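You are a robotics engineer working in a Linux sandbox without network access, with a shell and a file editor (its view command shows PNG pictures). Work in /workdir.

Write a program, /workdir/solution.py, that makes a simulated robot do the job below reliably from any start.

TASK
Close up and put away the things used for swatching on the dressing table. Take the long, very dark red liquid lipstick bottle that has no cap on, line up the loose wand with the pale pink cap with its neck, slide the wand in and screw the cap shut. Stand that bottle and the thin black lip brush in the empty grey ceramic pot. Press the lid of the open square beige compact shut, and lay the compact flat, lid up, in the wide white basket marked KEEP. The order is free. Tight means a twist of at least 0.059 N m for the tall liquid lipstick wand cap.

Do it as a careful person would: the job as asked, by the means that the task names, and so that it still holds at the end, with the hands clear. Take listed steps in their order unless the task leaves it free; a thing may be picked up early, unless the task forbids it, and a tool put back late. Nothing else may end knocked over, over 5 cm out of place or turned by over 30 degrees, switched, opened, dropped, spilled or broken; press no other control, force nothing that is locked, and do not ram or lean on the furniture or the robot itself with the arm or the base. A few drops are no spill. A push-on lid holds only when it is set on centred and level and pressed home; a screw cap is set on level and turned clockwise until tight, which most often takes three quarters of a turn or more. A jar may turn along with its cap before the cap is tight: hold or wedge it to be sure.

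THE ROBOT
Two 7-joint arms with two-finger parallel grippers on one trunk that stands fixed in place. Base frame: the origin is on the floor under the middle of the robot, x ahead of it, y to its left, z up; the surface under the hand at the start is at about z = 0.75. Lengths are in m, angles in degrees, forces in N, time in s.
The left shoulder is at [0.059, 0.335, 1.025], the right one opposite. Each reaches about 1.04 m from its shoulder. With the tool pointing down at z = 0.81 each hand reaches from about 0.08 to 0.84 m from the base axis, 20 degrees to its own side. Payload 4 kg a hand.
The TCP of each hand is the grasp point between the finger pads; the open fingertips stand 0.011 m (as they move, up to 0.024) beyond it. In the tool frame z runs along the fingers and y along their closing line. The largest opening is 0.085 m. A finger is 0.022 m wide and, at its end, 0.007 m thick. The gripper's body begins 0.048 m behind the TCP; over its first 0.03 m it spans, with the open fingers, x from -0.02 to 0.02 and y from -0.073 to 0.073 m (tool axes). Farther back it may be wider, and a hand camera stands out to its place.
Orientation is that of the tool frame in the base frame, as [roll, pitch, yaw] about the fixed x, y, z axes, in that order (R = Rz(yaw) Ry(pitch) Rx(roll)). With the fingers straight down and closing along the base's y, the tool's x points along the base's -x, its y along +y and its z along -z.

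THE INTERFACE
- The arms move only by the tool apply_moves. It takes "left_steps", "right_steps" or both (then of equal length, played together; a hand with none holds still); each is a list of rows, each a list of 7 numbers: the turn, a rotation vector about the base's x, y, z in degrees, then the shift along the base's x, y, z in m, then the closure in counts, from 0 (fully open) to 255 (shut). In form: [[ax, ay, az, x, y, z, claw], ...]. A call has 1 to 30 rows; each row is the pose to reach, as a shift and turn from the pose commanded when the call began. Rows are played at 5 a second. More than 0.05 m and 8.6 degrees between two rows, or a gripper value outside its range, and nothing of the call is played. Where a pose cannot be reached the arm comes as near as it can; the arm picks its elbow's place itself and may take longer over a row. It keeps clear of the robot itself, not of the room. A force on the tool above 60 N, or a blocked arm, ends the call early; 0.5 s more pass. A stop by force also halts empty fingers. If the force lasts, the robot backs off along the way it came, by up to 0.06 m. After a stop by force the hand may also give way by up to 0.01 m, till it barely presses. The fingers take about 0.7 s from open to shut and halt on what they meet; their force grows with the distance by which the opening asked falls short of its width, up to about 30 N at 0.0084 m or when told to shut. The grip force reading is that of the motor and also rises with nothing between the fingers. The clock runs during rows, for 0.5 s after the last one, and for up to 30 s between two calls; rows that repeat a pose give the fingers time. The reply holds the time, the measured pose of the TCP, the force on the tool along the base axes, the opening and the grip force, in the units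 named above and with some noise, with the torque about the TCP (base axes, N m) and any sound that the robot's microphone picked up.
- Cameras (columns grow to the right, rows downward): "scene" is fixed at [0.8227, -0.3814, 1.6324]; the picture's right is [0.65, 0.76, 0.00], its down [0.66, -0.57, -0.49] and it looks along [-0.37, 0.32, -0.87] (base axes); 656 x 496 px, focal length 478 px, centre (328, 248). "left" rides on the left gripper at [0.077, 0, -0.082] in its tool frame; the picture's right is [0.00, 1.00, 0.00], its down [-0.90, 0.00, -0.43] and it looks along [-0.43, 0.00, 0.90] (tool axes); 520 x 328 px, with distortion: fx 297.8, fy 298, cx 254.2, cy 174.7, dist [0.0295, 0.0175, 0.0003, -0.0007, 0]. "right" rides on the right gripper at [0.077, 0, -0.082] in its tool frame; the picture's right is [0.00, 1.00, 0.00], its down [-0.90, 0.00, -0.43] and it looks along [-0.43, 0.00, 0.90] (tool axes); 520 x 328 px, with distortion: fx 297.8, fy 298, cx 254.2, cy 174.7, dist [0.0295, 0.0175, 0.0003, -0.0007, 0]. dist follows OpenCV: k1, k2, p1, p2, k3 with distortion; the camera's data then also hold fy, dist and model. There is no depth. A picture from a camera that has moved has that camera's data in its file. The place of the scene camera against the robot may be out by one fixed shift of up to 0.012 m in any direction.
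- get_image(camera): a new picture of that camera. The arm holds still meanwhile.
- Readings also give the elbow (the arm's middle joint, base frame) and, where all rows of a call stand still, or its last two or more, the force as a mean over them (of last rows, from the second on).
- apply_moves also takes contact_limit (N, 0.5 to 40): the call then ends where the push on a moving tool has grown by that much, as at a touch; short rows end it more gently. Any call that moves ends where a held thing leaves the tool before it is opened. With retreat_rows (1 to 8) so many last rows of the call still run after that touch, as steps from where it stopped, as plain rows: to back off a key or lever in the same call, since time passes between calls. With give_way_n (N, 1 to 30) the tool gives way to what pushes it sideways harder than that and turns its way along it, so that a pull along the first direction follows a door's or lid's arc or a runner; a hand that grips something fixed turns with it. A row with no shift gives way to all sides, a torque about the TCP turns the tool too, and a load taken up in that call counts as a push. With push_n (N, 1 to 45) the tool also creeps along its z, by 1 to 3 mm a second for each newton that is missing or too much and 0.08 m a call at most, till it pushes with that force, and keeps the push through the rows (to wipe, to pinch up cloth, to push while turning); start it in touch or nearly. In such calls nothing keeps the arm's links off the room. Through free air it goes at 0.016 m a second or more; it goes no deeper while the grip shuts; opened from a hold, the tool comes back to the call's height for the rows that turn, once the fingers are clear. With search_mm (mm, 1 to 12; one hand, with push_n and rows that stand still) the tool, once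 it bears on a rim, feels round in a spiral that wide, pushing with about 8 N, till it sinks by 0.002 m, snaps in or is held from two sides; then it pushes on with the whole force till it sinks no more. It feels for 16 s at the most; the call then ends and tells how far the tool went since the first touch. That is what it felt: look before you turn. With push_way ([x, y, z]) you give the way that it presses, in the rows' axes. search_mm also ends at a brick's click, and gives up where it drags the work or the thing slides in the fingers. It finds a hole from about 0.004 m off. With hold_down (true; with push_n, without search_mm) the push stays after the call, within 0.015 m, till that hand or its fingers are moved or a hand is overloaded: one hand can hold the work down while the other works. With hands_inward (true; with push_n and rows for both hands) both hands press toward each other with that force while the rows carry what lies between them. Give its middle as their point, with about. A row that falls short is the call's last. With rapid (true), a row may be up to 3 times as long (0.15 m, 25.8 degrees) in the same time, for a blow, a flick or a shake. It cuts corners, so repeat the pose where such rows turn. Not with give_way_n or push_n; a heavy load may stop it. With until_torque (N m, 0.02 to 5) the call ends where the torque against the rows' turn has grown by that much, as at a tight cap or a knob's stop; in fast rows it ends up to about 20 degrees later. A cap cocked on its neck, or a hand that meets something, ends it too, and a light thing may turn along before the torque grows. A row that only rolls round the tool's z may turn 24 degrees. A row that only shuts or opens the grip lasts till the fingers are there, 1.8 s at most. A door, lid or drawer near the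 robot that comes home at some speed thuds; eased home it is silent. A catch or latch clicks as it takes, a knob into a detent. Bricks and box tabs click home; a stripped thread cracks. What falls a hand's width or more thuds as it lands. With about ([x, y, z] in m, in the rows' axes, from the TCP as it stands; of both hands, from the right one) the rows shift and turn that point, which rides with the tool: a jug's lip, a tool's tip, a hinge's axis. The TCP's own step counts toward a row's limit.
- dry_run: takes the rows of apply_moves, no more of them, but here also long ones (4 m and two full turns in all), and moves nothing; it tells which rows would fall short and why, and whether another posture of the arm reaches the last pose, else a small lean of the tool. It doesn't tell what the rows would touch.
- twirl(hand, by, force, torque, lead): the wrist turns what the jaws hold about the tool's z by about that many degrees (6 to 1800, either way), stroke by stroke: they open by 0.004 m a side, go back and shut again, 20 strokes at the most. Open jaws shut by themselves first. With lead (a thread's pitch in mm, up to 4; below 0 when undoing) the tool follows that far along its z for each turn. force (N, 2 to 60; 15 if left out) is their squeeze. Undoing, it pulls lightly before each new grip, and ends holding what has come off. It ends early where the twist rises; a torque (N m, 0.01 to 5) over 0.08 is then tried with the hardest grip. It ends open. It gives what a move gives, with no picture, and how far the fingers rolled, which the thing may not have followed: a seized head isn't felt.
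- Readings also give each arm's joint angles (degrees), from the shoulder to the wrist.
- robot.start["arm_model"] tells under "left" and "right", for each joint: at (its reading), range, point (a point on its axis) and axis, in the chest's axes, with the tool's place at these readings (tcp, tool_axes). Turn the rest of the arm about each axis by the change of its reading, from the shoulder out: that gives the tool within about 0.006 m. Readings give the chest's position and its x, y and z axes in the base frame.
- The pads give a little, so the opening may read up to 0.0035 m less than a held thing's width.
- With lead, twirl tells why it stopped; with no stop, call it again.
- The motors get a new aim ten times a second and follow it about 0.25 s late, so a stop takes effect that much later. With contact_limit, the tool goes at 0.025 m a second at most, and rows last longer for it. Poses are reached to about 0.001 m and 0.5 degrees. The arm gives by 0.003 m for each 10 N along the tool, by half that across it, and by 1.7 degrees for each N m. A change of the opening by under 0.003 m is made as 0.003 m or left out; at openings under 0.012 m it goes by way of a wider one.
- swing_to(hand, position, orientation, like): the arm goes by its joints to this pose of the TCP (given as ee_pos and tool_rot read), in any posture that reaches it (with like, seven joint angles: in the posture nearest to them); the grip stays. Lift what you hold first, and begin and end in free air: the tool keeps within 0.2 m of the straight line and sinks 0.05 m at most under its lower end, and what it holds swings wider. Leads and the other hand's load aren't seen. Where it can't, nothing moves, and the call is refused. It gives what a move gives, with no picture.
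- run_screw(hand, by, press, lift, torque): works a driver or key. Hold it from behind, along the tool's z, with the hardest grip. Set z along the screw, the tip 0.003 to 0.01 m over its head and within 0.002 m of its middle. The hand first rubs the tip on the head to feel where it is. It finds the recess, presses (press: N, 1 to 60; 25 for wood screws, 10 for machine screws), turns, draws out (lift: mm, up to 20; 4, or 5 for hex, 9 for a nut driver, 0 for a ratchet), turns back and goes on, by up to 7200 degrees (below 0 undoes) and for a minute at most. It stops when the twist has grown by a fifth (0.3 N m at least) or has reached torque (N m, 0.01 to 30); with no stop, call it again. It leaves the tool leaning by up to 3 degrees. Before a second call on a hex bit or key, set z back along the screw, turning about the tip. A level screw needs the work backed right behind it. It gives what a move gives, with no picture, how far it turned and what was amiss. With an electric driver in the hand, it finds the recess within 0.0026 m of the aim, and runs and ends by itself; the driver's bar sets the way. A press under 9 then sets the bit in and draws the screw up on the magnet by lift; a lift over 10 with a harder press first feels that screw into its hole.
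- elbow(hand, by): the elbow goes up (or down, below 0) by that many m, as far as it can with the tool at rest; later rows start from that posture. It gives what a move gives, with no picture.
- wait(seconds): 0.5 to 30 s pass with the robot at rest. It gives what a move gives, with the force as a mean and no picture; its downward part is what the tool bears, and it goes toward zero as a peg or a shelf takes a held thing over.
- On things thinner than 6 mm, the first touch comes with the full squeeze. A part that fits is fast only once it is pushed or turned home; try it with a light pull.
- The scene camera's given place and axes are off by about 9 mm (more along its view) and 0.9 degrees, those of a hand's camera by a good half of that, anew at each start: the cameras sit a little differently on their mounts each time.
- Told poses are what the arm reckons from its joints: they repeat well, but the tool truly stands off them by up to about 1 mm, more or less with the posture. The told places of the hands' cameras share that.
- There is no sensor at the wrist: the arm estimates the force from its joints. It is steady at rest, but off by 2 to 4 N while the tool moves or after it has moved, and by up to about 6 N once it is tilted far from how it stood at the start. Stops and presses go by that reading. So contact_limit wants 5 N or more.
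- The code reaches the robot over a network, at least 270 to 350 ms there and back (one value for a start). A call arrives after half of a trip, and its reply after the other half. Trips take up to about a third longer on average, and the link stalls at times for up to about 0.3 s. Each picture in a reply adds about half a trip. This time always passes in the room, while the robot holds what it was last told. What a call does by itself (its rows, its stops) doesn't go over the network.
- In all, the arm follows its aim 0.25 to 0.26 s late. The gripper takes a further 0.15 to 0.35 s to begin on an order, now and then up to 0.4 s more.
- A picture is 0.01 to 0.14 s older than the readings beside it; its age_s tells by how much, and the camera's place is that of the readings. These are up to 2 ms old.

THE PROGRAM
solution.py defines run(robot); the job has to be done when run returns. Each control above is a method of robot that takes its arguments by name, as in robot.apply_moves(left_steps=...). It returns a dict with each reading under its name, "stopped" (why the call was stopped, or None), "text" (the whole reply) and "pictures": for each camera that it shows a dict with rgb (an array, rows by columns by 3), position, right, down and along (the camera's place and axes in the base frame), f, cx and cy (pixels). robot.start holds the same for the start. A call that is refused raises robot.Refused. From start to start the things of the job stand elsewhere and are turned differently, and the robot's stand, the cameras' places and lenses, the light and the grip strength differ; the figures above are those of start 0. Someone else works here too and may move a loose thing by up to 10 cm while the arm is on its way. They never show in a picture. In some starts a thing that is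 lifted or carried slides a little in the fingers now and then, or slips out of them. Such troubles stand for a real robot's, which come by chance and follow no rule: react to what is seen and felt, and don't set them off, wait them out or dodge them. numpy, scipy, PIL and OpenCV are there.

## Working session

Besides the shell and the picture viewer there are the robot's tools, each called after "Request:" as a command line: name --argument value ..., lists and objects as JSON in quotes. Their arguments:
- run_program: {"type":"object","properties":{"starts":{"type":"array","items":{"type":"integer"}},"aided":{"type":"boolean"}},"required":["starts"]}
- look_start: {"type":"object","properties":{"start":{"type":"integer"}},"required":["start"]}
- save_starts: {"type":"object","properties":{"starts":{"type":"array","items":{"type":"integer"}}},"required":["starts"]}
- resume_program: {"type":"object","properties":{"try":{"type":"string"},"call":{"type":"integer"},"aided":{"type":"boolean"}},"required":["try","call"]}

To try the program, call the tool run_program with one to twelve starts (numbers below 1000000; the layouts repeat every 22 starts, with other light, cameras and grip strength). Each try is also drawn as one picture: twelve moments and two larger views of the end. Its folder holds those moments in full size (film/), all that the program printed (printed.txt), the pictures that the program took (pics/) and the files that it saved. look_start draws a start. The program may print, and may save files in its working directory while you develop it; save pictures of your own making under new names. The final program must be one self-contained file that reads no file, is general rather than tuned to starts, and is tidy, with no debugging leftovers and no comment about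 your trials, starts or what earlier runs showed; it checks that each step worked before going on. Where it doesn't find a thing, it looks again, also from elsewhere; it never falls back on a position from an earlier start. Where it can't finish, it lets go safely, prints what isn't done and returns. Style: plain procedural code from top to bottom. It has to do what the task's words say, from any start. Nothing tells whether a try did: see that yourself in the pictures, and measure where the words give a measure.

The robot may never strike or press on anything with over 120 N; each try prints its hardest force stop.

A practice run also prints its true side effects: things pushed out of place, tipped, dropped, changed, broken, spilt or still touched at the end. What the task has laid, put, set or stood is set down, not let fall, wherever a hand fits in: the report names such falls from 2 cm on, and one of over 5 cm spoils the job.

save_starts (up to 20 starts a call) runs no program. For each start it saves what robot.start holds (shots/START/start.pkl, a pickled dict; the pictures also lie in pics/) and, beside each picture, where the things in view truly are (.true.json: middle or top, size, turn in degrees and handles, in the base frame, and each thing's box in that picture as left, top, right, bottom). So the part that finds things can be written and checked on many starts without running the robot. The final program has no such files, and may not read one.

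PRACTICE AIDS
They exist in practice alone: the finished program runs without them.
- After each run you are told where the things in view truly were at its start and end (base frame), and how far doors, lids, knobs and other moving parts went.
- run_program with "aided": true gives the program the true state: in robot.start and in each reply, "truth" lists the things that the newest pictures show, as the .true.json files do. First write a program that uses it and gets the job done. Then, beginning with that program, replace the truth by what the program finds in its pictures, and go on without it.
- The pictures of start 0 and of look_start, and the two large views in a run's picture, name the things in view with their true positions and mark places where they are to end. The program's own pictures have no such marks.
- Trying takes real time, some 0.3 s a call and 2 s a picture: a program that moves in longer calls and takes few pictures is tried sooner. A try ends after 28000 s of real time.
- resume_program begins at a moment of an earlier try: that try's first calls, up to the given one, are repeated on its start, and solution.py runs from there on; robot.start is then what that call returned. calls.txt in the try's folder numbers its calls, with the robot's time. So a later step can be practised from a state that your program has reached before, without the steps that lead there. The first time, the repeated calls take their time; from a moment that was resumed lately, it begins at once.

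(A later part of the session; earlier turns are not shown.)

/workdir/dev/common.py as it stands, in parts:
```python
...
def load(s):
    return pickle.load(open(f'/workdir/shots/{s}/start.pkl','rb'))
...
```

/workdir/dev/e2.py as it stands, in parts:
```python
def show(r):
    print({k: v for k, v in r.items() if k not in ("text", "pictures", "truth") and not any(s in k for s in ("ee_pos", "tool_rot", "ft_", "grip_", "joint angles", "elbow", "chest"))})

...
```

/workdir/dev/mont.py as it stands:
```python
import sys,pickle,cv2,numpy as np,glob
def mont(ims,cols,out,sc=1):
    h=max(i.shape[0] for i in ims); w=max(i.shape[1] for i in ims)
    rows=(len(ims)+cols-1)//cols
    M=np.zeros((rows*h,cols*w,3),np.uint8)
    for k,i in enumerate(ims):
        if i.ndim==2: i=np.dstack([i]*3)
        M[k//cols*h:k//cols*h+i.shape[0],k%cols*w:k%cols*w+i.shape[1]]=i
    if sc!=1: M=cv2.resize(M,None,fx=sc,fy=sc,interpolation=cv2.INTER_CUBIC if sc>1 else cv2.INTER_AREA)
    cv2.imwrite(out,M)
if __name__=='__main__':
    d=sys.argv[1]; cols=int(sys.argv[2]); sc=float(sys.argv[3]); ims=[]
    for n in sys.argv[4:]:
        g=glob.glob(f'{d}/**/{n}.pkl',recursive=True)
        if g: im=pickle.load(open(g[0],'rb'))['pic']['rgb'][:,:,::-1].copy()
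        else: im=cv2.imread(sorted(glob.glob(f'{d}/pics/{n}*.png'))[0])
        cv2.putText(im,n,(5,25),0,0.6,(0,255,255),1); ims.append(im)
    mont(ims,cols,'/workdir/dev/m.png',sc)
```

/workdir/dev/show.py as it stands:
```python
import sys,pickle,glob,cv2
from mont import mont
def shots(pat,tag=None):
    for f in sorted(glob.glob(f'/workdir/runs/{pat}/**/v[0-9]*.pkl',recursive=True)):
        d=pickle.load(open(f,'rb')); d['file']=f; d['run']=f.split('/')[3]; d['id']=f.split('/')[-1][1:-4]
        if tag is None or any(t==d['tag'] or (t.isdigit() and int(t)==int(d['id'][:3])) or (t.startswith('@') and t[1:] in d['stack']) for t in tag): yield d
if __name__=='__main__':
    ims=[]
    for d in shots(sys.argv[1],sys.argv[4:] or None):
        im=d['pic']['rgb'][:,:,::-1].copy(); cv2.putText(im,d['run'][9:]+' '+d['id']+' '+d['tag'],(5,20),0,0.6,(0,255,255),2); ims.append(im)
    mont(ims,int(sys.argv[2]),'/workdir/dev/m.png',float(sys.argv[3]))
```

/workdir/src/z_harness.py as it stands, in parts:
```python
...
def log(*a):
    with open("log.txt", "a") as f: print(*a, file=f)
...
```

Request:
run_program --starts '[45,46,48,49,53,58,61,62,63,52]' --aided true

```text
start 45: the program ran to its end; ended at 29 s after 15 calls; force stops 0; side effects: none; picture: runs/012_start45/film.png
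truly, at the start (base frame, m): lip brush middle [0.353, -0.23, 0.753], turned -90.0 degrees; brush pot top [0.682, -0.093, 0.754], turned 76.0 degrees; tall liquid lipstick middle [0.384, 0.1, 0.758], turned -90.0 degrees; blush compact lid middle [0.345, -0.006, 0.793], turned to 80.0 degrees (shut 0.0, open 135.0); blush compact middle [0.362, 0.02, 0.754], turned 147.0 degrees; keep basket top [0.588, 0.097, 0.752], turned -6.0 degrees; tall liquid lipstick wand cap middle [0.435, 0.24, 0.758], turned -90.0 degrees; brush pot middle [0.682, -0.093, 0.792], turned 76.0 degrees; keep basket middle [0.588, 0.097, 0.778], turned -6.0 degrees; round liquid lipstick wand cap middle [0.61, 0.382, 0.758], turned -139.0 degrees; round liquid lipstick middle [0.595, 0.399, 0.758], turned -139.0 degrees; cooler door middle [0.737, -0.365, 0.88], turned to 0.0 degrees (shut 0.0, open 115.0); lipstick carton flap middle [0.609, 0.498, 0.832], turned to -0.0 degrees (shut 0.0, open 170.0); parcel scale tare button middle [0.779, -0.08, 0.769], slid to -0.0 (shut 0.0, open 0.002); lipstick carton flap middle [0.635, 0.5, 0.832], turned to -0.0 degrees (shut 0.0, open 170.0); swatch tile middle [0.735, 0.293, 0.753], turned 0.0 degrees
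truly, at the end (base frame, m): brush pot top [0.682, -0.093, 0.754], turned 76.0 degrees; tall liquid lipstick middle [0.384, 0.1, 0.758], turned -90.0 degrees; blush compact lid middle [0.345, -0.006, 0.793], turned to 80.0 degrees (shut 0.0, open 135.0); blush compact middle [0.362, 0.02, 0.754], turned 147.0 degrees; keep basket top [0.588, 0.097, 0.752], turned -6.0 degrees; brush pot middle [0.682, -0.093, 0.792], turned 76.0 degrees; parcel scale tare button middle [0.779, -0.08, 0.769], slid to -0.0 (shut 0.0, open 0.002); tall liquid lipstick wand cap middle [0.435, 0.24, 0.758], turned -90.0 degrees; keep basket middle [0.588, 0.097, 0.778], turned -6.0 degrees; lipstick carton flap middle [0.609, 0.498, 0.832], turned to -0.0 degrees (shut 0.0, open 170.0); round liquid lipstick middle [0.595, 0.399, 0.758], turned -139.0 degrees; desk calendar middle [0.82, -0.205, 0.785], turned -90.0 degrees; lipstick carton flap middle [0.635, 0.5, 0.832], turned to -0.0 degrees (shut 0.0, open 170.0); clear-topped lipstick cap middle [0.599, 0.52, 0.803], turned -86.0 degrees; lipstick twist barrel middle [0.599, 0.52, 0.8], turned to -0.0 degrees (shut 0.0, open 360.0); lipstick carton middle [0.609, 0.498, 0.792], turned -86.0 degrees
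truly, parts that move: blush compact lid turns from 0 (shut) to 135 (open) degrees: 80 at the start, 80 to 80 on the way, 80 at the end; cooler door turns from 0 (shut) to 115 (open) degrees: 0 at the start, 0 to 0 on the way, 0 at the end; lipstick carton flap turns from 0 (shut) to 170 (open) degrees: -0 at the start, -0 to -0 on the way, -0 at the end; parcel scale tare button slides from 0 (shut) to 2 (open) mm: -0 at the start, -0 to -0 on the way, -0 at the end; lipstick carton flap turns from 0 (shut) to 170 (open) degrees: -0 at the start, -0 to -0 on the way, -0 at the end; lipstick twist barrel turns from 0 (shut) to 360 (open) degrees: -0 at the start, -0 to -0 on the way, -0 at the end

start 46: the program ran to its end; ended at 31 s after 15 calls; force stops 0; side effects: none; picture: runs/012_start46/film.png
truly, at the start (base frame, m): lip brush middle [0.453, -0.23, 0.753], turned -90.0 degrees; brush pot top [0.77, -0.283, 0.754], turned -164.0 degrees; tall liquid lipstick middle [0.484, 0.1, 0.758], turned -90.0 degrees; blush compact lid middle [0.565, -0.023, 0.793], turned to 80.0 degrees (shut 0.0, open 135.0); blush compact middle [0.566, -0.054, 0.754], turned 2.0 degrees; keep basket top [0.748, 0.1, 0.752], turned -90.0 degrees; tall liquid lipstick wand cap middle [0.535, 0.24, 0.758], turned -90.0 degrees; keep basket middle [0.748, 0.1, 0.778], turned -90.0 degrees; brush pot middle [0.77, -0.283, 0.792], turned -164.0 degrees; cooler door middle [0.837, -0.365, 0.88], turned to 0.0 degrees (shut 0.0, open 115.0); round liquid lipstick wand cap middle [0.71, 0.382, 0.758], turned -139.0 degrees; round liquid lipstick middle [0.696, 0.399, 0.758], turned -139.0 degrees; swatch tile middle [0.835, 0.293, 0.753], turned 0.0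 degrees; lipstick carton flap middle [0.709, 0.498, 0.832], turned to -0.0 degrees (shut 0.0, open 170.0)
truly, at the end (base frame, m): lip brush middle [0.453, -0.23, 0.753], turned -90.0 degrees; brush pot top [0.77, -0.283, 0.754], turned -164.0 degrees; tall liquid lipstick middle [0.484, 0.1, 0.758], turned -90.0 degrees; blush compact lid middle [0.565, -0.023, 0.793], turned to 80.0 degrees (shut 0.0, open 135.0); blush compact middle [0.566, -0.054, 0.754], turned 2.0 degrees; keep basket top [0.748, 0.1, 0.752], turned -90.0 degrees; cooler door middle [0.837, -0.365, 0.88], turned to 0.0 degrees (shut 0.0, open 115.0); brush pot middle [0.77, -0.283, 0.792], turned -164.0 degrees; tall liquid lipstick wand cap middle [0.535, 0.24, 0.758], turned -90.0 degrees; cosmetics cooler middle [0.955, -0.365, 0.875], turned -90.0 degrees; parcel scale tare button middle [0.879, -0.08, 0.769], slid to -0.0 (shut 0.0, open 0.002); lipstick carton flap middle [0.709, 0.498, 0.832], turned to -0.0 degrees (shut 0.0, open 170.0); round liquid lipstick middle [0.696, 0.399, 0.758], turned -139.0 degrees; clear-topped lipstick cap middle [0.7, 0.52, 0.803], turned -86.0 degrees; lipstick carton middle [0.709, 0.498, 0.792], turned -86.0 degrees; lipstick carton flap middle [0.736, 0.5, 0.832], turned to -0.0 degrees (shut 0.0, open 170.0)
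truly, parts that move: blush compact lid turns from 0 (shut) to 135 (open) degrees: 80 at the start, 80 to 80 on the way, 80 at the end; cooler door turns from 0 (shut) to 115 (open) degrees: 0 at the start, 0 to 0 on the way, 0 at the end; lipstick carton flap turns from 0 (shut) to 170 (open) degrees: -0 at the start, -0 to -0 on the way, -0 at the end; parcel scale tare button slides from 0 (shut) to 2 (open) mm: -0 at the start, -0 to -0 on the way, -0 at the end; lipstick carton flap turns from 0 (shut) to 170 (open) degrees: -0 at the start, -0 to -0 on the way, -0 at the end; lipstick carton flap turns from 0 (shut) to 170 (open) degrees: -0 at the start, -0 to -0 on the way, -0 at the end

start 48: the program ran to its end; ended at 33 s after 15 calls; force stops 0; side effects: none; picture: runs/012_start48/film.png
truly, at the start (base frame, m): lip brush middle [0.453, -0.18, 0.753], turned -90.0 degrees; brush pot top [0.798, -0.109, 0.754], turned 162.0 degrees; tall liquid lipstick middle [0.484, 0.15, 0.758], turned -90.0 degrees; blush compact lid middle [0.507, -0.034, 0.793], turned to 80.0 degrees (shut 0.0, open 135.0); blush compact middle [0.502, -0.065, 0.754], turned -9.0 degrees; keep basket top [0.695, 0.093, 0.752], turned -98.0 degrees; tall liquid lipstick wand cap middle [0.535, 0.29, 0.758], turned -90.0 degrees; keep basket middle [0.695, 0.093, 0.778], turned -98.0 degrees; round liquid lipstick middle [0.696, 0.449, 0.758], turned -139.0 degrees; round liquid lipstick wand cap middle [0.71, 0.432, 0.758], turned -139.0 degrees; cooler door middle [0.837, -0.315, 0.88], turned to 0.0 degrees (shut 0.0, open 115.0); lipstick carton flap middle [0.709, 0.548, 0.832], turned to -0.0 degrees (shut 0.0, open 170.0); lipstick carton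 flap middle [0.736, 0.55, 0.832], turned to -0.0 degrees (shut 0.0, open 170.0); brush pot middle [0.798, -0.109, 0.792], turned 162.0 degrees; lipstick carton middle [0.709, 0.548, 0.792], turned -86.0 degrees
truly, at the end (base frame, m): lip brush middle [0.453, -0.18, 0.753], turned -90.0 degrees; brush pot top [0.798, -0.109, 0.754], turned 162.0 degrees; tall liquid lipstick middle [0.484, 0.15, 0.758], turned -90.0 degrees; blush compact lid middle [0.507, -0.034, 0.793], turned to 80.0 degrees (shut 0.0, open 135.0); blush compact middle [0.502, -0.065, 0.754], turned -9.0 degrees; keep basket top [0.695, 0.093, 0.752], turned -98.0 degrees; brush pot middle [0.798, -0.109, 0.792], turned 162.0 degrees; cooler door middle [0.837, -0.315, 0.88], turned to 0.0 degrees (shut 0.0, open 115.0); tall liquid lipstick wand cap middle [0.535, 0.29, 0.758], turned -90.0 degrees; parcel scale tare button middle [0.879, -0.03, 0.769], slid to -0.0 (shut 0.0, open 0.002); desk calendar middle [0.92, -0.155, 0.785], turned -90.0 degrees; keep basket middle [0.695, 0.093, 0.778], turned -98.0 degrees; cosmetics cooler middle [0.955, -0.315, 0.875], turned -90.0 degrees; parcel scale middle [0.965, 0.025, 0.759], turned -90.0 degrees
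truly, parts that move: blush compact lid turns from 0 (shut) to 135 (open) degrees: 80 at the start, 80 to 80 on the way, 80 at the end; cooler door turns from 0 (shut) to 115 (open) degrees: 0 at the start, 0 to 0 on the way, 0 at the end; lipstick carton flap turns from 0 (shut) to 170 (open) degrees: -0 at the start, -0 to -0 on the way, -0 at the end; lipstick carton flap turns from 0 (shut) to 170 (open) degrees: -0 at the start, -0 to -0 on the way, -0 at the end; parcel scale tare button slides from 0 (shut) to 2 (open) mm: -0 at the start, -0 to -0 on the way, -0 at the end

start 49: the program ran to its end; ended at 24 s after 15 calls; force stops 0; side effects: none; picture: runs/012_start49/film.png
truly, at the start (base frame, m): lip brush middle [0.453, -0.28, 0.753], turned -90.0 degrees; brush pot top [0.788, -0.206, 0.754], turned -114.0 degrees; tall liquid lipstick middle [0.484, 0.05, 0.758], turned -90.0 degrees; blush compact lid middle [0.579, -0.229, 0.793], turned to 80.0 degrees (shut 0.0, open 135.0); blush compact middle [0.595, -0.202, 0.754], turned 149.0 degrees; keep basket top [0.695, -0.024, 0.752], turned -12.0 degrees; tall liquid lipstick wand cap middle [0.535, 0.19, 0.758], turned -90.0 degrees; cooler door middle [0.837, -0.415, 0.88], turned to 0.0 degrees (shut 0.0, open 115.0); keep basket middle [0.695, -0.024, 0.778], turned -12.0 degrees; brush pot middle [0.788, -0.206, 0.792], turned -114.0 degrees
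truly, at the end (base frame, m): lip brush middle [0.453, -0.28, 0.753], turned -90.0 degrees; brush pot top [0.788, -0.206, 0.754], turned -114.0 degrees; tall liquid lipstick middle [0.484, 0.05, 0.758], turned -90.0 degrees; blush compact lid middle [0.579, -0.229, 0.793], turned to 80.0 degrees (shut 0.0, open 135.0); blush compact middle [0.595, -0.202, 0.754], turned 149.0 degrees; keep basket top [0.695, -0.024, 0.752], turned -12.0 degrees; tall liquid lipstick wand cap middle [0.535, 0.19, 0.758], turned -90.0 degrees; lipstick carton flap middle [0.709, 0.448, 0.832], turned to -0.0 degrees (shut 0.0, open 170.0); clear-topped lipstick cap middle [0.699, 0.47, 0.803], turned -86.0 degrees; cooler door middle [0.837, -0.415, 0.88], turned to 0.0 degrees (shut 0.0, open 115.0); clear-topped lipstick cap middle [0.699, 0.489, 0.803], turned -86.0 degrees; round liquid lipstick middle [0.695, 0.349, 0.758], turned -139.0 degrees; lipstick carton middle [0.709, 0.448, 0.792], turned -86.0 degrees; lipstick carton flap middle [0.735, 0.45, 0.832], turned to -0.0 degrees (shut 0.0, open 170.0); clear-topped lipstick cap middle [0.696, 0.511, 0.803], turned -86.0 degrees; clear-topped lipstick cap middle [0.72, 0.491, 0.803], turned -90.0 degrees
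truly, parts that move: blush compact lid turns from 0 (shut) to 135 (open) degrees: 80 at the start, 80 to 80 on the way, 80 at the end; cooler door turns from 0 (shut) to 115 (open) degrees: 0 at the start, 0 to 0 on the way, 0 at the end; lipstick carton flap turns from 0 (shut) to 170 (open) degrees: -0 at the start, -0 to -0 on the way, -0 at the end; lipstick carton flap turns from 0 (shut) to 170 (open) degrees: -0 at the start, -0 to -0 on the way, -0 at the end; parcel scale tare button slides from 0 (shut) to 2 (open) mm: -0 at the start, -0 to -0 on the way, -0 at the end

start 53: the program ran to its end; ended at 28 s after 15 calls; force stops 0; side effects: none; picture: runs/012_start53/film.png
truly, at the start (base frame, m): lip brush middle [0.353, -0.23, 0.753], turned -90.0 degrees; brush pot top [0.598, -0.114, 0.754], turned -7.0 degrees; tall liquid lipstick middle [0.384, 0.1, 0.758], turned -90.0 degrees; blush compact lid middle [0.369, -0.034, 0.793], turned to 80.0 degrees (shut 0.0, open 135.0); blush compact middle [0.341, -0.02, 0.754], turned -117.0 degrees; keep basket top [0.648, 0.1, 0.752], turned -90.0 degrees; cooler door middle [0.737, -0.365, 0.88], turned to 0.0 degrees (shut 0.0, open 115.0); brush pot middle [0.598, -0.114, 0.792], turned -7.0 degrees; tall liquid lipstick wand cap middle [0.435, 0.24, 0.758], turned -90.0 degrees; round liquid lipstick wand cap middle [0.61, 0.382, 0.758], turned -139.0 degrees; round liquid lipstick middle [0.595, 0.399, 0.758], turned -139.0 degrees; keep basket middle [0.648, 0.1, 0.778], turned -90.0 degrees; lipstick carton flap middle [0.609, 0.498, 0.832], turned to -0.0 degrees (shut 0.0, open 170.0); lipstick carton flap middle [0.635, 0.5, 0.832], turned to -0.0 degrees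 (shut 0.0, open 170.0); desk calendar middle [0.82, -0.205, 0.785], turned -90.0 degrees; right unit top drawer middle [0.555, -0.29, 0.612], slid to 0.0 (shut 0.0, open 0.4)
truly, at the end (base frame, m): lip brush middle [0.353, -0.23, 0.753], turned -90.0 degrees; brush pot top [0.598, -0.114, 0.754], turned -7.0 degrees; tall liquid lipstick middle [0.384, 0.1, 0.758], turned -90.0 degrees; blush compact lid middle [0.369, -0.034, 0.793], turned to 80.0 degrees (shut 0.0, open 135.0); blush compact middle [0.341, -0.02, 0.754], turned -117.0 degrees; keep basket top [0.648, 0.1, 0.752], turned -90.0 degrees; brush pot middle [0.598, -0.114, 0.792], turned -7.0 degrees; tall liquid lipstick wand cap middle [0.435, 0.24, 0.758], turned -90.0 degrees; lipstick carton flap middle [0.609, 0.498, 0.832], turned to -0.0 degrees (shut 0.0, open 170.0); round liquid lipstick middle [0.595, 0.399, 0.758], turned -139.0 degrees; lipstick carton flap middle [0.635, 0.5, 0.832], turned to -0.0 degrees (shut 0.0, open 170.0); clear-topped lipstick cap middle [0.599, 0.52, 0.803], turned -86.0 degrees; lipstick carton middle [0.609, 0.498, 0.792], turned -86.0 degrees; round liquid lipstick wand cap middle [0.61, 0.382, 0.758], turned -139.0 degrees; keep basket middle [0.648, 0.1, 0.778], turned -90.0 degrees; clear-topped lipstick cap middle [0.599, 0.539, 0.803], turned -86.0 degrees
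truly, parts that move: blush compact lid turns from 0 (shut) to 135 (open) degrees: 80 at the start, 80 to 80 on the way, 80 at the end; cooler door turns from 0 (shut) to 115 (open) degrees: 0 at the start, 0 to 0 on the way, 0 at the end; lipstick carton flap turns from 0 (shut) to 170 (open) degrees: -0 at the start, -0 to -0 on the way, -0 at the end; lipstick carton flap turns from 0 (shut) to 170 (open) degrees: -0 at the start, -0 to -0 on the way, -0 at the end; right unit top drawer slides from 0 (shut) to 400 (open) mm: 0 at the start, 0 to 0 on the way, 0 at the end; make-up remover spray trigger turns from 0 (shut) to 20 (open) degrees: -0 at the start, -0 to -0 on the way, -0 at the end; parcel scale tare button slides from 0 (shut) to 2 (open) mm: -0 at the start, -0 to -0 on the way, -0 at the end

start 58: the program ran to its end; ended at 30 s after 15 calls; force stops 0; side effects: none; picture: runs/012_start58/film.png
truly, at the start (base frame, m): lip brush middle [0.403, -0.28, 0.753], turned -90.0 degrees; brush pot top [0.702, -0.358, 0.754], turned -115.0 degrees; tall liquid lipstick middle [0.434, 0.05, 0.758], turned -90.0 degrees; blush compact lid middle [0.469, -0.178, 0.793], turned to 80.0 degrees (shut 0.0, open 135.0); blush compact middle [0.497, -0.192, 0.754], turned 63.0 degrees; keep basket top [0.698, 0.05, 0.752], turned -90.0 degrees; tall liquid lipstick wand cap middle [0.485, 0.19, 0.758], turned -90.0 degrees; keep basket middle [0.698, 0.05, 0.778], turned -90.0 degrees; brush pot middle [0.702, -0.358, 0.792], turned -115.0 degrees; cooler door middle [0.787, -0.415, 0.88], turned to 0.0 degrees (shut 0.0, open 115.0); round liquid lipstick wand cap middle [0.66, 0.332, 0.758], turned -139.0 degrees; round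 liquid lipstick middle [0.646, 0.349, 0.758], turned -139.0 degrees
truly, at the end (base frame, m): lip brush middle [0.403, -0.28, 0.753], turned -90.0 degrees; brush pot top [0.702, -0.358, 0.754], turned -115.0 degrees; tall liquid lipstick middle [0.434, 0.05, 0.758], turned -90.0 degrees; blush compact lid middle [0.469, -0.178, 0.793], turned to 80.0 degrees (shut 0.0, open 135.0); blush compact middle [0.497, -0.192, 0.754], turned 63.0 degrees; keep basket top [0.698, 0.05, 0.752], turned -90.0 degrees; brush pot middle [0.702, -0.358, 0.792], turned -115.0 degrees; cooler door middle [0.787, -0.415, 0.88], turned to 0.0 degrees (shut 0.0, open 115.0); tall liquid lipstick wand cap middle [0.485, 0.19, 0.758], turned -90.0 degrees; desk calendar middle [0.87, -0.255, 0.785], turned -90.0 degrees; cosmetics cooler middle [0.905, -0.415, 0.875], turned -90.0 degrees; parcel scale tare button middle [0.829, -0.13, 0.769], slid to -0.0 (shut 0.0, open 0.002)
truly, parts that move: blush compact lid turns from 0 (shut) to 135 (open) degrees: 80 at the start, 80 to 80 on the way, 80 at the end; cooler door turns from 0 (shut) to 115 (open) degrees: 0 at the start, 0 to 0 on the way, 0 at the end; lipstick carton flap turns from 0 (shut) to 170 (open) degrees: -0 at the start, -0 to -0 on the way, -0 at the end; lipstick carton flap turns from 0 (shut) to 170 (open) degrees: -0 at the start, -0 to -0 on the way, -0 at the end; lipstick carton flap turns from 0 (shut) to 170 (open) degrees: -0 at the start, -0 to -0 on the way, -0 at the end; parcel scale tare button slides from 0 (shut) to 2 (open) mm: -0 at the start, -0 to -0 on the way, -0 at the end

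start 61: the program ran to its end; ended at 29 s after 15 calls; force stops 0; side effects: none; picture: runs/012_start61/film.png
truly, at the start (base frame, m): lip brush middle [0.403, -0.28, 0.753], turned -90.0 degrees; brush pot top [0.647, -0.215, 0.754], turned -167.0 degrees; tall liquid lipstick middle [0.434, 0.05, 0.758], turned -90.0 degrees; blush compact lid middle [0.378, 0.023, 0.793], turned to 80.0 degrees (shut 0.0, open 135.0); blush compact middle [0.378, -0.008, 0.754], turned 0.0 degrees; keep basket top [0.654, 0.015, 0.752], turned -71.0 degrees; tall liquid lipstick wand cap middle [0.485, 0.19, 0.758], turned -90.0 degrees; round liquid lipstick middle [0.646, 0.349, 0.758], turned -139.0 degrees; round liquid lipstick wand cap middle [0.66, 0.332, 0.758], turned -139.0 degrees; lipstick carton flap middle [0.659, 0.448, 0.832], turned to -0.0 degrees (shut 0.0, open 170.0); lipstick carton flap middle [0.686, 0.45, 0.832], turned to -0.0 degrees (shut 0.0, open 170.0); keep basket middle [0.654, 0.015, 0.778], turned -71.0 degrees; lipstick carton middle [0.659, 0.448, 0.792], turned -86.0 degrees; clear-topped lipstick cap middle [0.65, 0.47, 0.803], turned -86.0 degrees; lipstick twist barrel middle [0.65, 0.47, 0.8], turned to -0.0 degrees (shut 0.0, open 360.0); lipstick carton middle [0.686, 0.45, 0.792], turned -86.0 degrees
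truly, at the end (base frame, m): lip brush middle [0.403, -0.28, 0.753], turned -90.0 degrees; brush pot top [0.647, -0.215, 0.754], turned -167.0 degrees; tall liquid lipstick middle [0.434, 0.05, 0.758], turned -90.0 degrees; blush compact lid middle [0.378, 0.023, 0.793], turned to 80.0 degrees (shut 0.0, open 135.0); blush compact middle [0.378, -0.008, 0.754], turned 0.0 degrees; keep basket top [0.654, 0.015, 0.752], turned -71.0 degrees; brush pot middle [0.647, -0.215, 0.792], turned -167.0 degrees; tall liquid lipstick wand cap middle [0.485, 0.19, 0.758], turned -90.0 degrees; lipstick carton flap middle [0.659, 0.448, 0.832], turned to -0.0 degrees (shut 0.0, open 170.0); keep basket middle [0.654, 0.015, 0.778], turned -71.0 degrees; round liquid lipstick middle [0.646, 0.349, 0.758], turned -139.0 degrees; lipstick carton middle [0.659, 0.448, 0.792], turned -86.0 degrees; lipstick carton middle [0.686, 0.45, 0.792], turned -86.0 degrees; round liquid lipstick wand cap middle [0.66, 0.332, 0.758], turned -139.0 degrees; give away basket middle [0.48, 0.65, 0.778], turned -90.0 degrees; lip stain basket middle [0.665, 0.55, 0.778], turned -86.0 degrees
truly, parts that move: blush compact lid turns from 0 (shut) to 135 (open) degrees: 80 at the start, 80 to 80 on the way, 80 at the end; lipstick carton flap turns from 0 (shut) to 170 (open) degrees: -0 at the start, -0 to -0 on the way, -0 at the end; lipstick carton flap turns from 0 (shut) to 170 (open) degrees: -0 at the start, -0 to -0 on the way, -0 at the end; lipstick twist barrel turns from 0 (shut) to 360 (open) degrees: -0 at the start, -0 to -0 on the way, -0 at the end; lipstick carton flap turns from 0 (shut) to 170 (open) degrees: -0 at the start, -0 to -0 on the way, -0 at the end; cooler door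 turns from 0 (shut) to 115 (open) degrees: 0 at the start, 0 to 0 on the way, 0 at the end; parcel scale tare button slides from 0 (shut) to 2 (open) mm: -0 at the start, -0 to -0 on the way, -0 at the end

start 62: the program ran to its end; ended at 32 s after 15 calls; force stops 0; side effects: none; picture: runs/012_start62/film.png
truly, at the start (base frame, m): lip brush middle [0.453, -0.18, 0.753], turned -90.0 degrees; brush pot top [0.745, -0.066, 0.754], turned -172.0 degrees; tall liquid lipstick middle [0.484, 0.15, 0.758], turned -90.0 degrees; blush compact lid middle [0.621, -0.139, 0.793], turned to 80.0 degrees (shut 0.0, open 135.0); blush compact middle [0.649, -0.124, 0.754], turned 118.0 degrees; keep basket top [0.738, 0.139, 0.752], turned 82.0 degrees; tall liquid lipstick wand cap middle [0.535, 0.29, 0.758], turned -90.0 degrees; keep basket middle [0.738, 0.139, 0.778], turned 82.0 degrees; cooler door middle [0.837, -0.315, 0.88], turned to 0.0 degrees (shut 0.0, open 115.0); brush pot middle [0.745, -0.066, 0.792], turned -172.0 degrees
truly, at the end (base frame, m): lip brush middle [0.453, -0.18, 0.753], turned -90.0 degrees; brush pot top [0.745, -0.066, 0.754], turned -172.0 degrees; tall liquid lipstick middle [0.484, 0.15, 0.758], turned -90.0 degrees; blush compact lid middle [0.621, -0.139, 0.793], turned to 80.0 degrees (shut 0.0, open 135.0); blush compact middle [0.649, -0.124, 0.754], turned 118.0 degrees; keep basket top [0.738, 0.139, 0.752], turned 82.0 degrees; brush pot middle [0.745, -0.066, 0.792], turned -172.0 degrees; tall liquid lipstick wand cap middle [0.535, 0.29, 0.758], turned -90.0 degrees; keep basket middle [0.738, 0.139, 0.778], turned 82.0 degrees; parcel scale tare button middle [0.879, -0.03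, 0.769], slid to -0.0 (shut 0.0, open 0.002); cooler door middle [0.837, -0.315, 0.88], turned to 0.0 degrees (shut 0.0, open 115.0); desk calendar middle [0.92, -0.155, 0.785], turned -90.0 degrees; parcel scale middle [0.965, 0.025, 0.759], turned -90.0 degrees; cosmetics cooler middle [0.955, -0.315, 0.875], turned -90.0 degrees
truly, parts that move: blush compact lid turns from 0 (shut) to 135 (open) degrees: 80 at the start, 80 to 80 on the way, 80 at the end; cooler door turns from 0 (shut) to 115 (open) degrees: 0 at the start, 0 to 0 on the way, 0 at the end; parcel scale tare button slides from 0 (shut) to 2 (open) mm: -0 at the start, -0 to -0 on the way, -0 at the end; right unit top drawer slides from 0 (shut) to 400 (open) mm: 0 at the start, 0 to 0 on the way, 0 at the end

start 63: the program ran to its end; ended at 29 s after 15 calls; force stops 0; side effects: none; picture: runs/012_start63/film.png
truly, at the start (base frame, m): lip brush middle [0.403, -0.18, 0.753], turned -90.0 degrees; brush pot top [0.71, -0.157, 0.754], turned -65.0 degrees; tall liquid lipstick middle [0.434, 0.15, 0.758], turned -90.0 degrees; blush compact lid middle [0.432, 0.064, 0.793], turned to 80.0 degrees (shut 0.0, open 135.0); blush compact middle [0.401, 0.066, 0.754], turned -94.0 degrees; keep basket top [0.698, 0.15, 0.752], turned -90.0 degrees; tall liquid lipstick wand cap middle [0.485, 0.29, 0.758], turned -90.0 degrees; brush pot middle [0.71, -0.157, 0.792], turned -65.0 degrees; keep basket middle [0.698, 0.15, 0.778], turned -90.0 degrees; cooler door middle [0.787, -0.315, 0.88], turned to 0.0 degrees (shut 0.0, open 115.0)
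truly, at the end (base frame, m): lip brush middle [0.403, -0.18, 0.753], turned -90.0 degrees; brush pot top [0.71, -0.157, 0.754], turned -65.0 degrees; tall liquid lipstick middle [0.434, 0.15, 0.758], turned -90.0 degrees; blush compact lid middle [0.432, 0.064, 0.793], turned to 80.0 degrees (shut 0.0, open 135.0); blush compact middle [0.401, 0.066, 0.754], turned -94.0 degrees; keep basket top [0.698, 0.15, 0.752], turned -90.0 degrees; brush pot middle [0.71, -0.157, 0.792], turned -65.0 degrees; cooler door middle [0.787, -0.315, 0.88], turned to 0.0 degrees (shut 0.0, open 115.0); tall liquid lipstick wand cap middle [0.485, 0.29, 0.758], turned -90.0 degrees; desk calendar middle [0.87, -0.155, 0.785], turned -90.0 degrees; parcel scale tare button middle [0.829, -0.03, 0.769], slid to -0.0 (shut 0.0, open 0.002); cosmetics cooler middle [0.905, -0.315, 0.875], turned -90.0 degrees; keep basket middle [0.698, 0.15, 0.778], turned -90.0 degrees; parcel scale middle [0.915, 0.025, 0.759], turned -90.0 degrees
truly, parts that move: blush compact lid turns from 0 (shut) to 135 (open) degrees: 80 at the start, 80 to 80 on the way, 80 at the end; cooler door turns from 0 (shut) to 115 (open) degrees: 0 at the start, 0 to 0 on the way, 0 at the end; parcel scale tare button slides from 0 (shut) to 2 (open) mm: -0 at the start, -0 to -0 on the way, -0 at the end

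start 52: the program ran to its end; ended at 31 s after 15 calls; force stops 0; side effects: none; picture: runs/012_start52/film.png
truly, at the start (base frame, m): lip brush middle [0.353, -0.18, 0.753], turned -90.0 degrees; brush pot top [0.7, -0.098, 0.754], turned -92.0 degrees; tall liquid lipstick middle [0.384, 0.15, 0.758], turned -90.0 degrees; blush compact lid middle [0.478, -0.177, 0.793], turned to 80.0 degrees (shut 0.0, open 135.0); blush compact middle [0.474, -0.208, 0.754], turned -7.0 degrees; keep basket top [0.601, 0.103, 0.752], turned 112.0 degrees; keep basket middle [0.601, 0.103, 0.778], turned 112.0 degrees; tall liquid lipstick wand cap middle [0.435, 0.29, 0.758], turned -90.0 degrees; cooler door middle [0.737, -0.315, 0.88], turned to 0.0 degrees (shut 0.0, open 115.0); round liquid lipstick wand cap middle [0.61, 0.432, 0.758], turned -139.0 degrees; swatch tile middle [0.735, 0.343, 0.753], turned 0.0 degrees; round liquid lipstick middle [0.596, 0.449, 0.758], turned -139.0 degrees; brush pot middle [0.7, -0.098, 0.792], turned -92.0 degrees; parcel scale tare button middle [0.779, -0.03, 0.769], slid to -0.0 (shut 0.0, open 0.002); parcel scale middle [0.865, 0.025, 0.759], turned -90.0 degrees
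truly, at the end (base frame, m): lip brush middle [0.353, -0.18, 0.753], turned -90.0 degrees; brush pot top [0.7, -0.098, 0.754], turned -92.0 degrees; tall liquid lipstick middle [0.384, 0.15, 0.758], turned -90.0 degrees; blush compact lid middle [0.478, -0.177, 0.793], turned to 80.0 degrees (shut 0.0, open 135.0); blush compact middle [0.474, -0.208, 0.754], turned -7.0 degrees; keep basket top [0.601, 0.103, 0.752], turned 112.0 degrees; brush pot middle [0.7, -0.098, 0.792], turned -92.0 degrees; tall liquid lipstick wand cap middle [0.435, 0.29, 0.758], turned -90.0 degrees; cooler door middle [0.737, -0.315, 0.88], turned to 0.0 degrees (shut 0.0, open 115.0); parcel scale tare button middle [0.779, -0.03, 0.769], slid to -0.0 (shut 0.0, open 0.002); desk calendar middle [0.82, -0.155, 0.785], turned -90.0 degrees; keep basket middle [0.601, 0.103, 0.778], turned 112.0 degrees; parcel scale middle [0.865, 0.025, 0.759], turned -90.0 degrees; cosmetics cooler middle [0.855, -0.315, 0.875], turned -90.0 degrees
truly, parts that move: blush compact lid turns from 0 (shut) to 135 (open) degrees: 80 at the start, 80 to 80 on the way, 80 at the end; cooler door turns from 0 (shut) to 115 (open) degrees: 0 at the start, 0 to 0 on the way, 0 at the end; parcel scale tare button slides from 0 (shut) to 2 (open) mm: -0 at the start, -0 to -0 on the way, -0 at the end
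```

```bash
cd /workdir/dev; python3 show.py '012*' 6 0.6 far near "top pot" "top open compact"
```

```text
(no output)
```

View /workdir/dev/m.png

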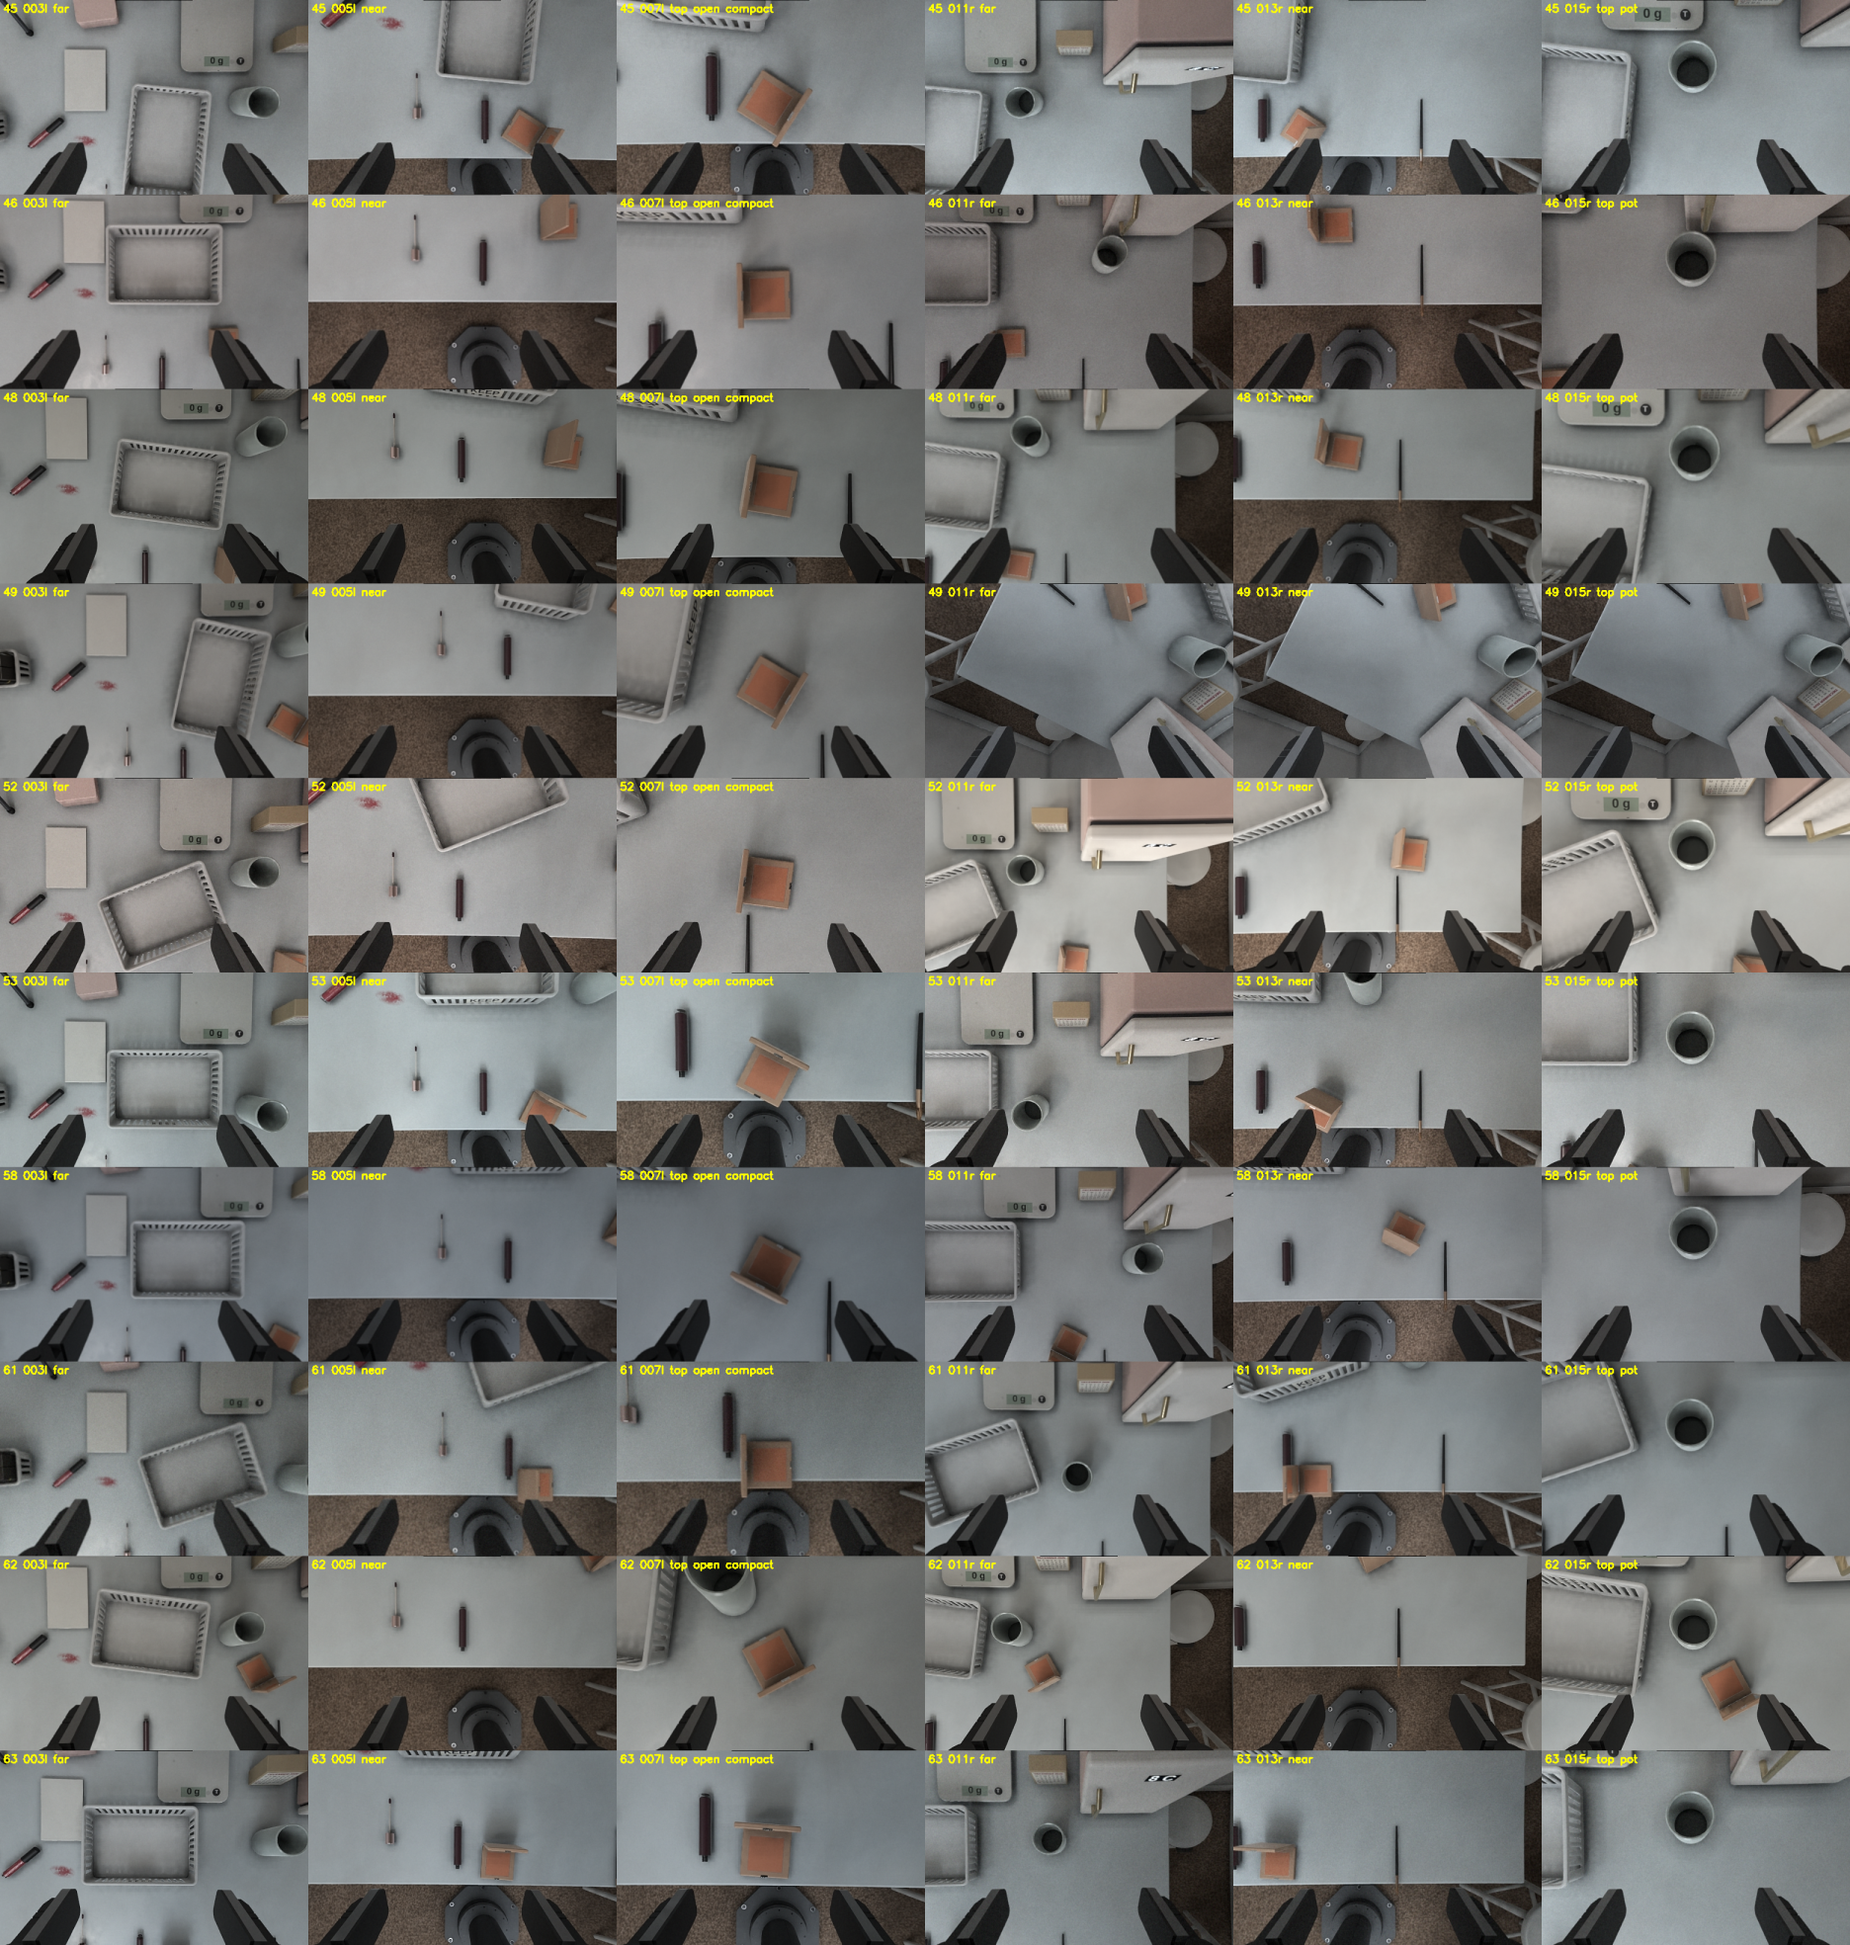

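```bash
cd /workdir
cut -c1-330 runs/012_start49/log.txt | sed -n '1p;10,16p'; cd dev; python3 -c "
from common import *
print(load(0)['arm_model']['right']['range'])
for s in range(0,22): d=load(s); print(s,d['left_joint angles'][-1],d['right_joint angles'][-1],d['left_ee_pos'],d['right_ee_pos'])"
```

```text
  0 t0 start r  p[0.4954,-0.3851,1.0475] F[0.0,0.0,0.0] w0.0853/0.0 j[30,23,56,85,-20,81,-152]   bot((0.484,0.05,0.758),-90.0,90) wand((0.535,0.19,0.758),-90.0,90) brush((0.453,-0.28,0.753),-90.0,90) pot((0.788,-0.206,0.792),-114.0,0) cmp((0.595,-0.202,0.754),149.0,0) bas((0.695,-0.024,0.778),-12.0,0) lid80.0
  9 t20  r  p[0.5384,-0.3341,1.0606] F[-1.0,-0.5,-0.1] w0.0853/0.1 j[39,63,122,84,-69,117,-175]  {'right hand out of reach, approached as far as the arm can': 'row 8 (row 8: joint 6, 7 at its end (1 is at the shoulder); short by 0.005 m and 3.0 degrees)'}
 10 t21  r  p[0.5384,-0.3346,1.0608] F[-1.1,-0.5,-0.2] w0.0853/0.1 j[39,63,122,84,-69,117,-175]  {'right hand out of reach, approached as far as the arm can': 'row 1 (row 1: joint 6, 7 at its end (1 is at the shoulder); short by 0.009 m and 7.0 degrees)'}
 11 PIC right pic far
 12 t22  r  p[0.5368,-0.3346,1.0598] F[-0.9,-0.2,0.0] w0.0853/0.0 j[39,63,122,84,-69,117,-175]  {'right hand out of reach, approached as far as the arm can': 'row 1 (row 1: joint 6, 7 at its end (1 is at the shoulder); short by 0.012 m and 6.0 degrees)'}
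 13 PIC right pic near
 14 t24  r  p[0.5366,-0.3348,1.0587] F[-1.1,-0.3,0.5] w0.0853/0.1 j[40,63,122,85,-69,116,-175]  {'right hand out of reach, approached as far as the arm can': 'row 1 (row 1: joint 6, 7 at its end (1 is at the shoulder); short by 0.012 m and 7.0 degrees)'}
 15 PIC right pic top pot
[[-175.0, 175.0], [-126.0, 126.0], [-175.0, 175.0], [2.0, 145.0], [-175.0, 175.0], [-117.0, 117.0], [-175.0, 175.0]]
0 159.0 141.1 [0.4886, 0.2373, 1.0239] [0.5123, -0.1818, 0.9874]
1 156.1 141.7 [0.4737, 0.2661, 1.0834] [0.5149, -0.1753, 0.9867]
2 148.6 144.1 [0.5045, 0.2017, 1.0025] [0.4847, -0.2459, 1.0519]
3 141.4 149.3 [0.4302, 0.1638, 1.0874] [0.4739, -0.266, 1.0009]
4 145.4 141.2 [0.5162, 0.1699, 1.0298] [0.4911, -0.2341, 0.9911]
5 141.5 139.6 [0.4485, 0.102, 1.0647] [0.4554, -0.2972, 1.0595]
6 140.2 -154.6 [0.5376, 0.0797, 1.0031] [0.5071, -0.3688, 1.0027]
7 147.1 143.7 [0.5122, 0.1817, 1.0433] [0.49, -0.2352, 1.0642]
8 142.9 138.6 [0.4424, 0.1262, 1.0779] [0.4128, -0.2027, 1.0894]
9 154.2 144.6 [0.4876, 0.2394, 1.0556] [0.5169, -0.1677, 1.0355]
10 140.3 144.7 [0.5309, 0.1148, 0.9841] [0.4635, -0.2847, 1.0886]
11 142.4 147.5 [0.5221, 0.1519, 0.9858] [0.4171, -0.1937, 1.0892]
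12 158.4 142.0 [0.4973, 0.2194, 1.0597] [0.5077, -0.1929, 1.0165]
13 141.5 141.5 [0.4484, 0.103, 1.0449] [0.4569, -0.2951, 1.0699]
14 141.9 -155.2 [0.4589, 0.0316, 0.9945] [0.4861, -0.3618, 1.0749]
15 145.6 143.7 [0.4347, 0.149, 1.0581] [0.4951, -0.224, 1.048]
16 137.8 138.5 [0.4429, 0.1238, 1.0648] [0.4681, -0.275, 1.052]
17 149.0 148.8 [0.5068, 0.1947, 1.0378] [0.5293, -0.2687, 1.0001]
18 150.0 142.7 [0.5081, 0.1937, 1.0481] [0.4338, -0.1526, 1.0505]
19 -167.8 142.1 [0.4471, 0.309, 1.0916] [0.5076, -0.1958, 0.9866]
20 141.7 141.7 [0.5232, 0.1461, 1.0037] [0.5081, -0.1917, 1.0184]
21 144.3 146.8 [0.4315, 0.1588, 1.0785] [0.5155, -0.263, 0.9838]
```

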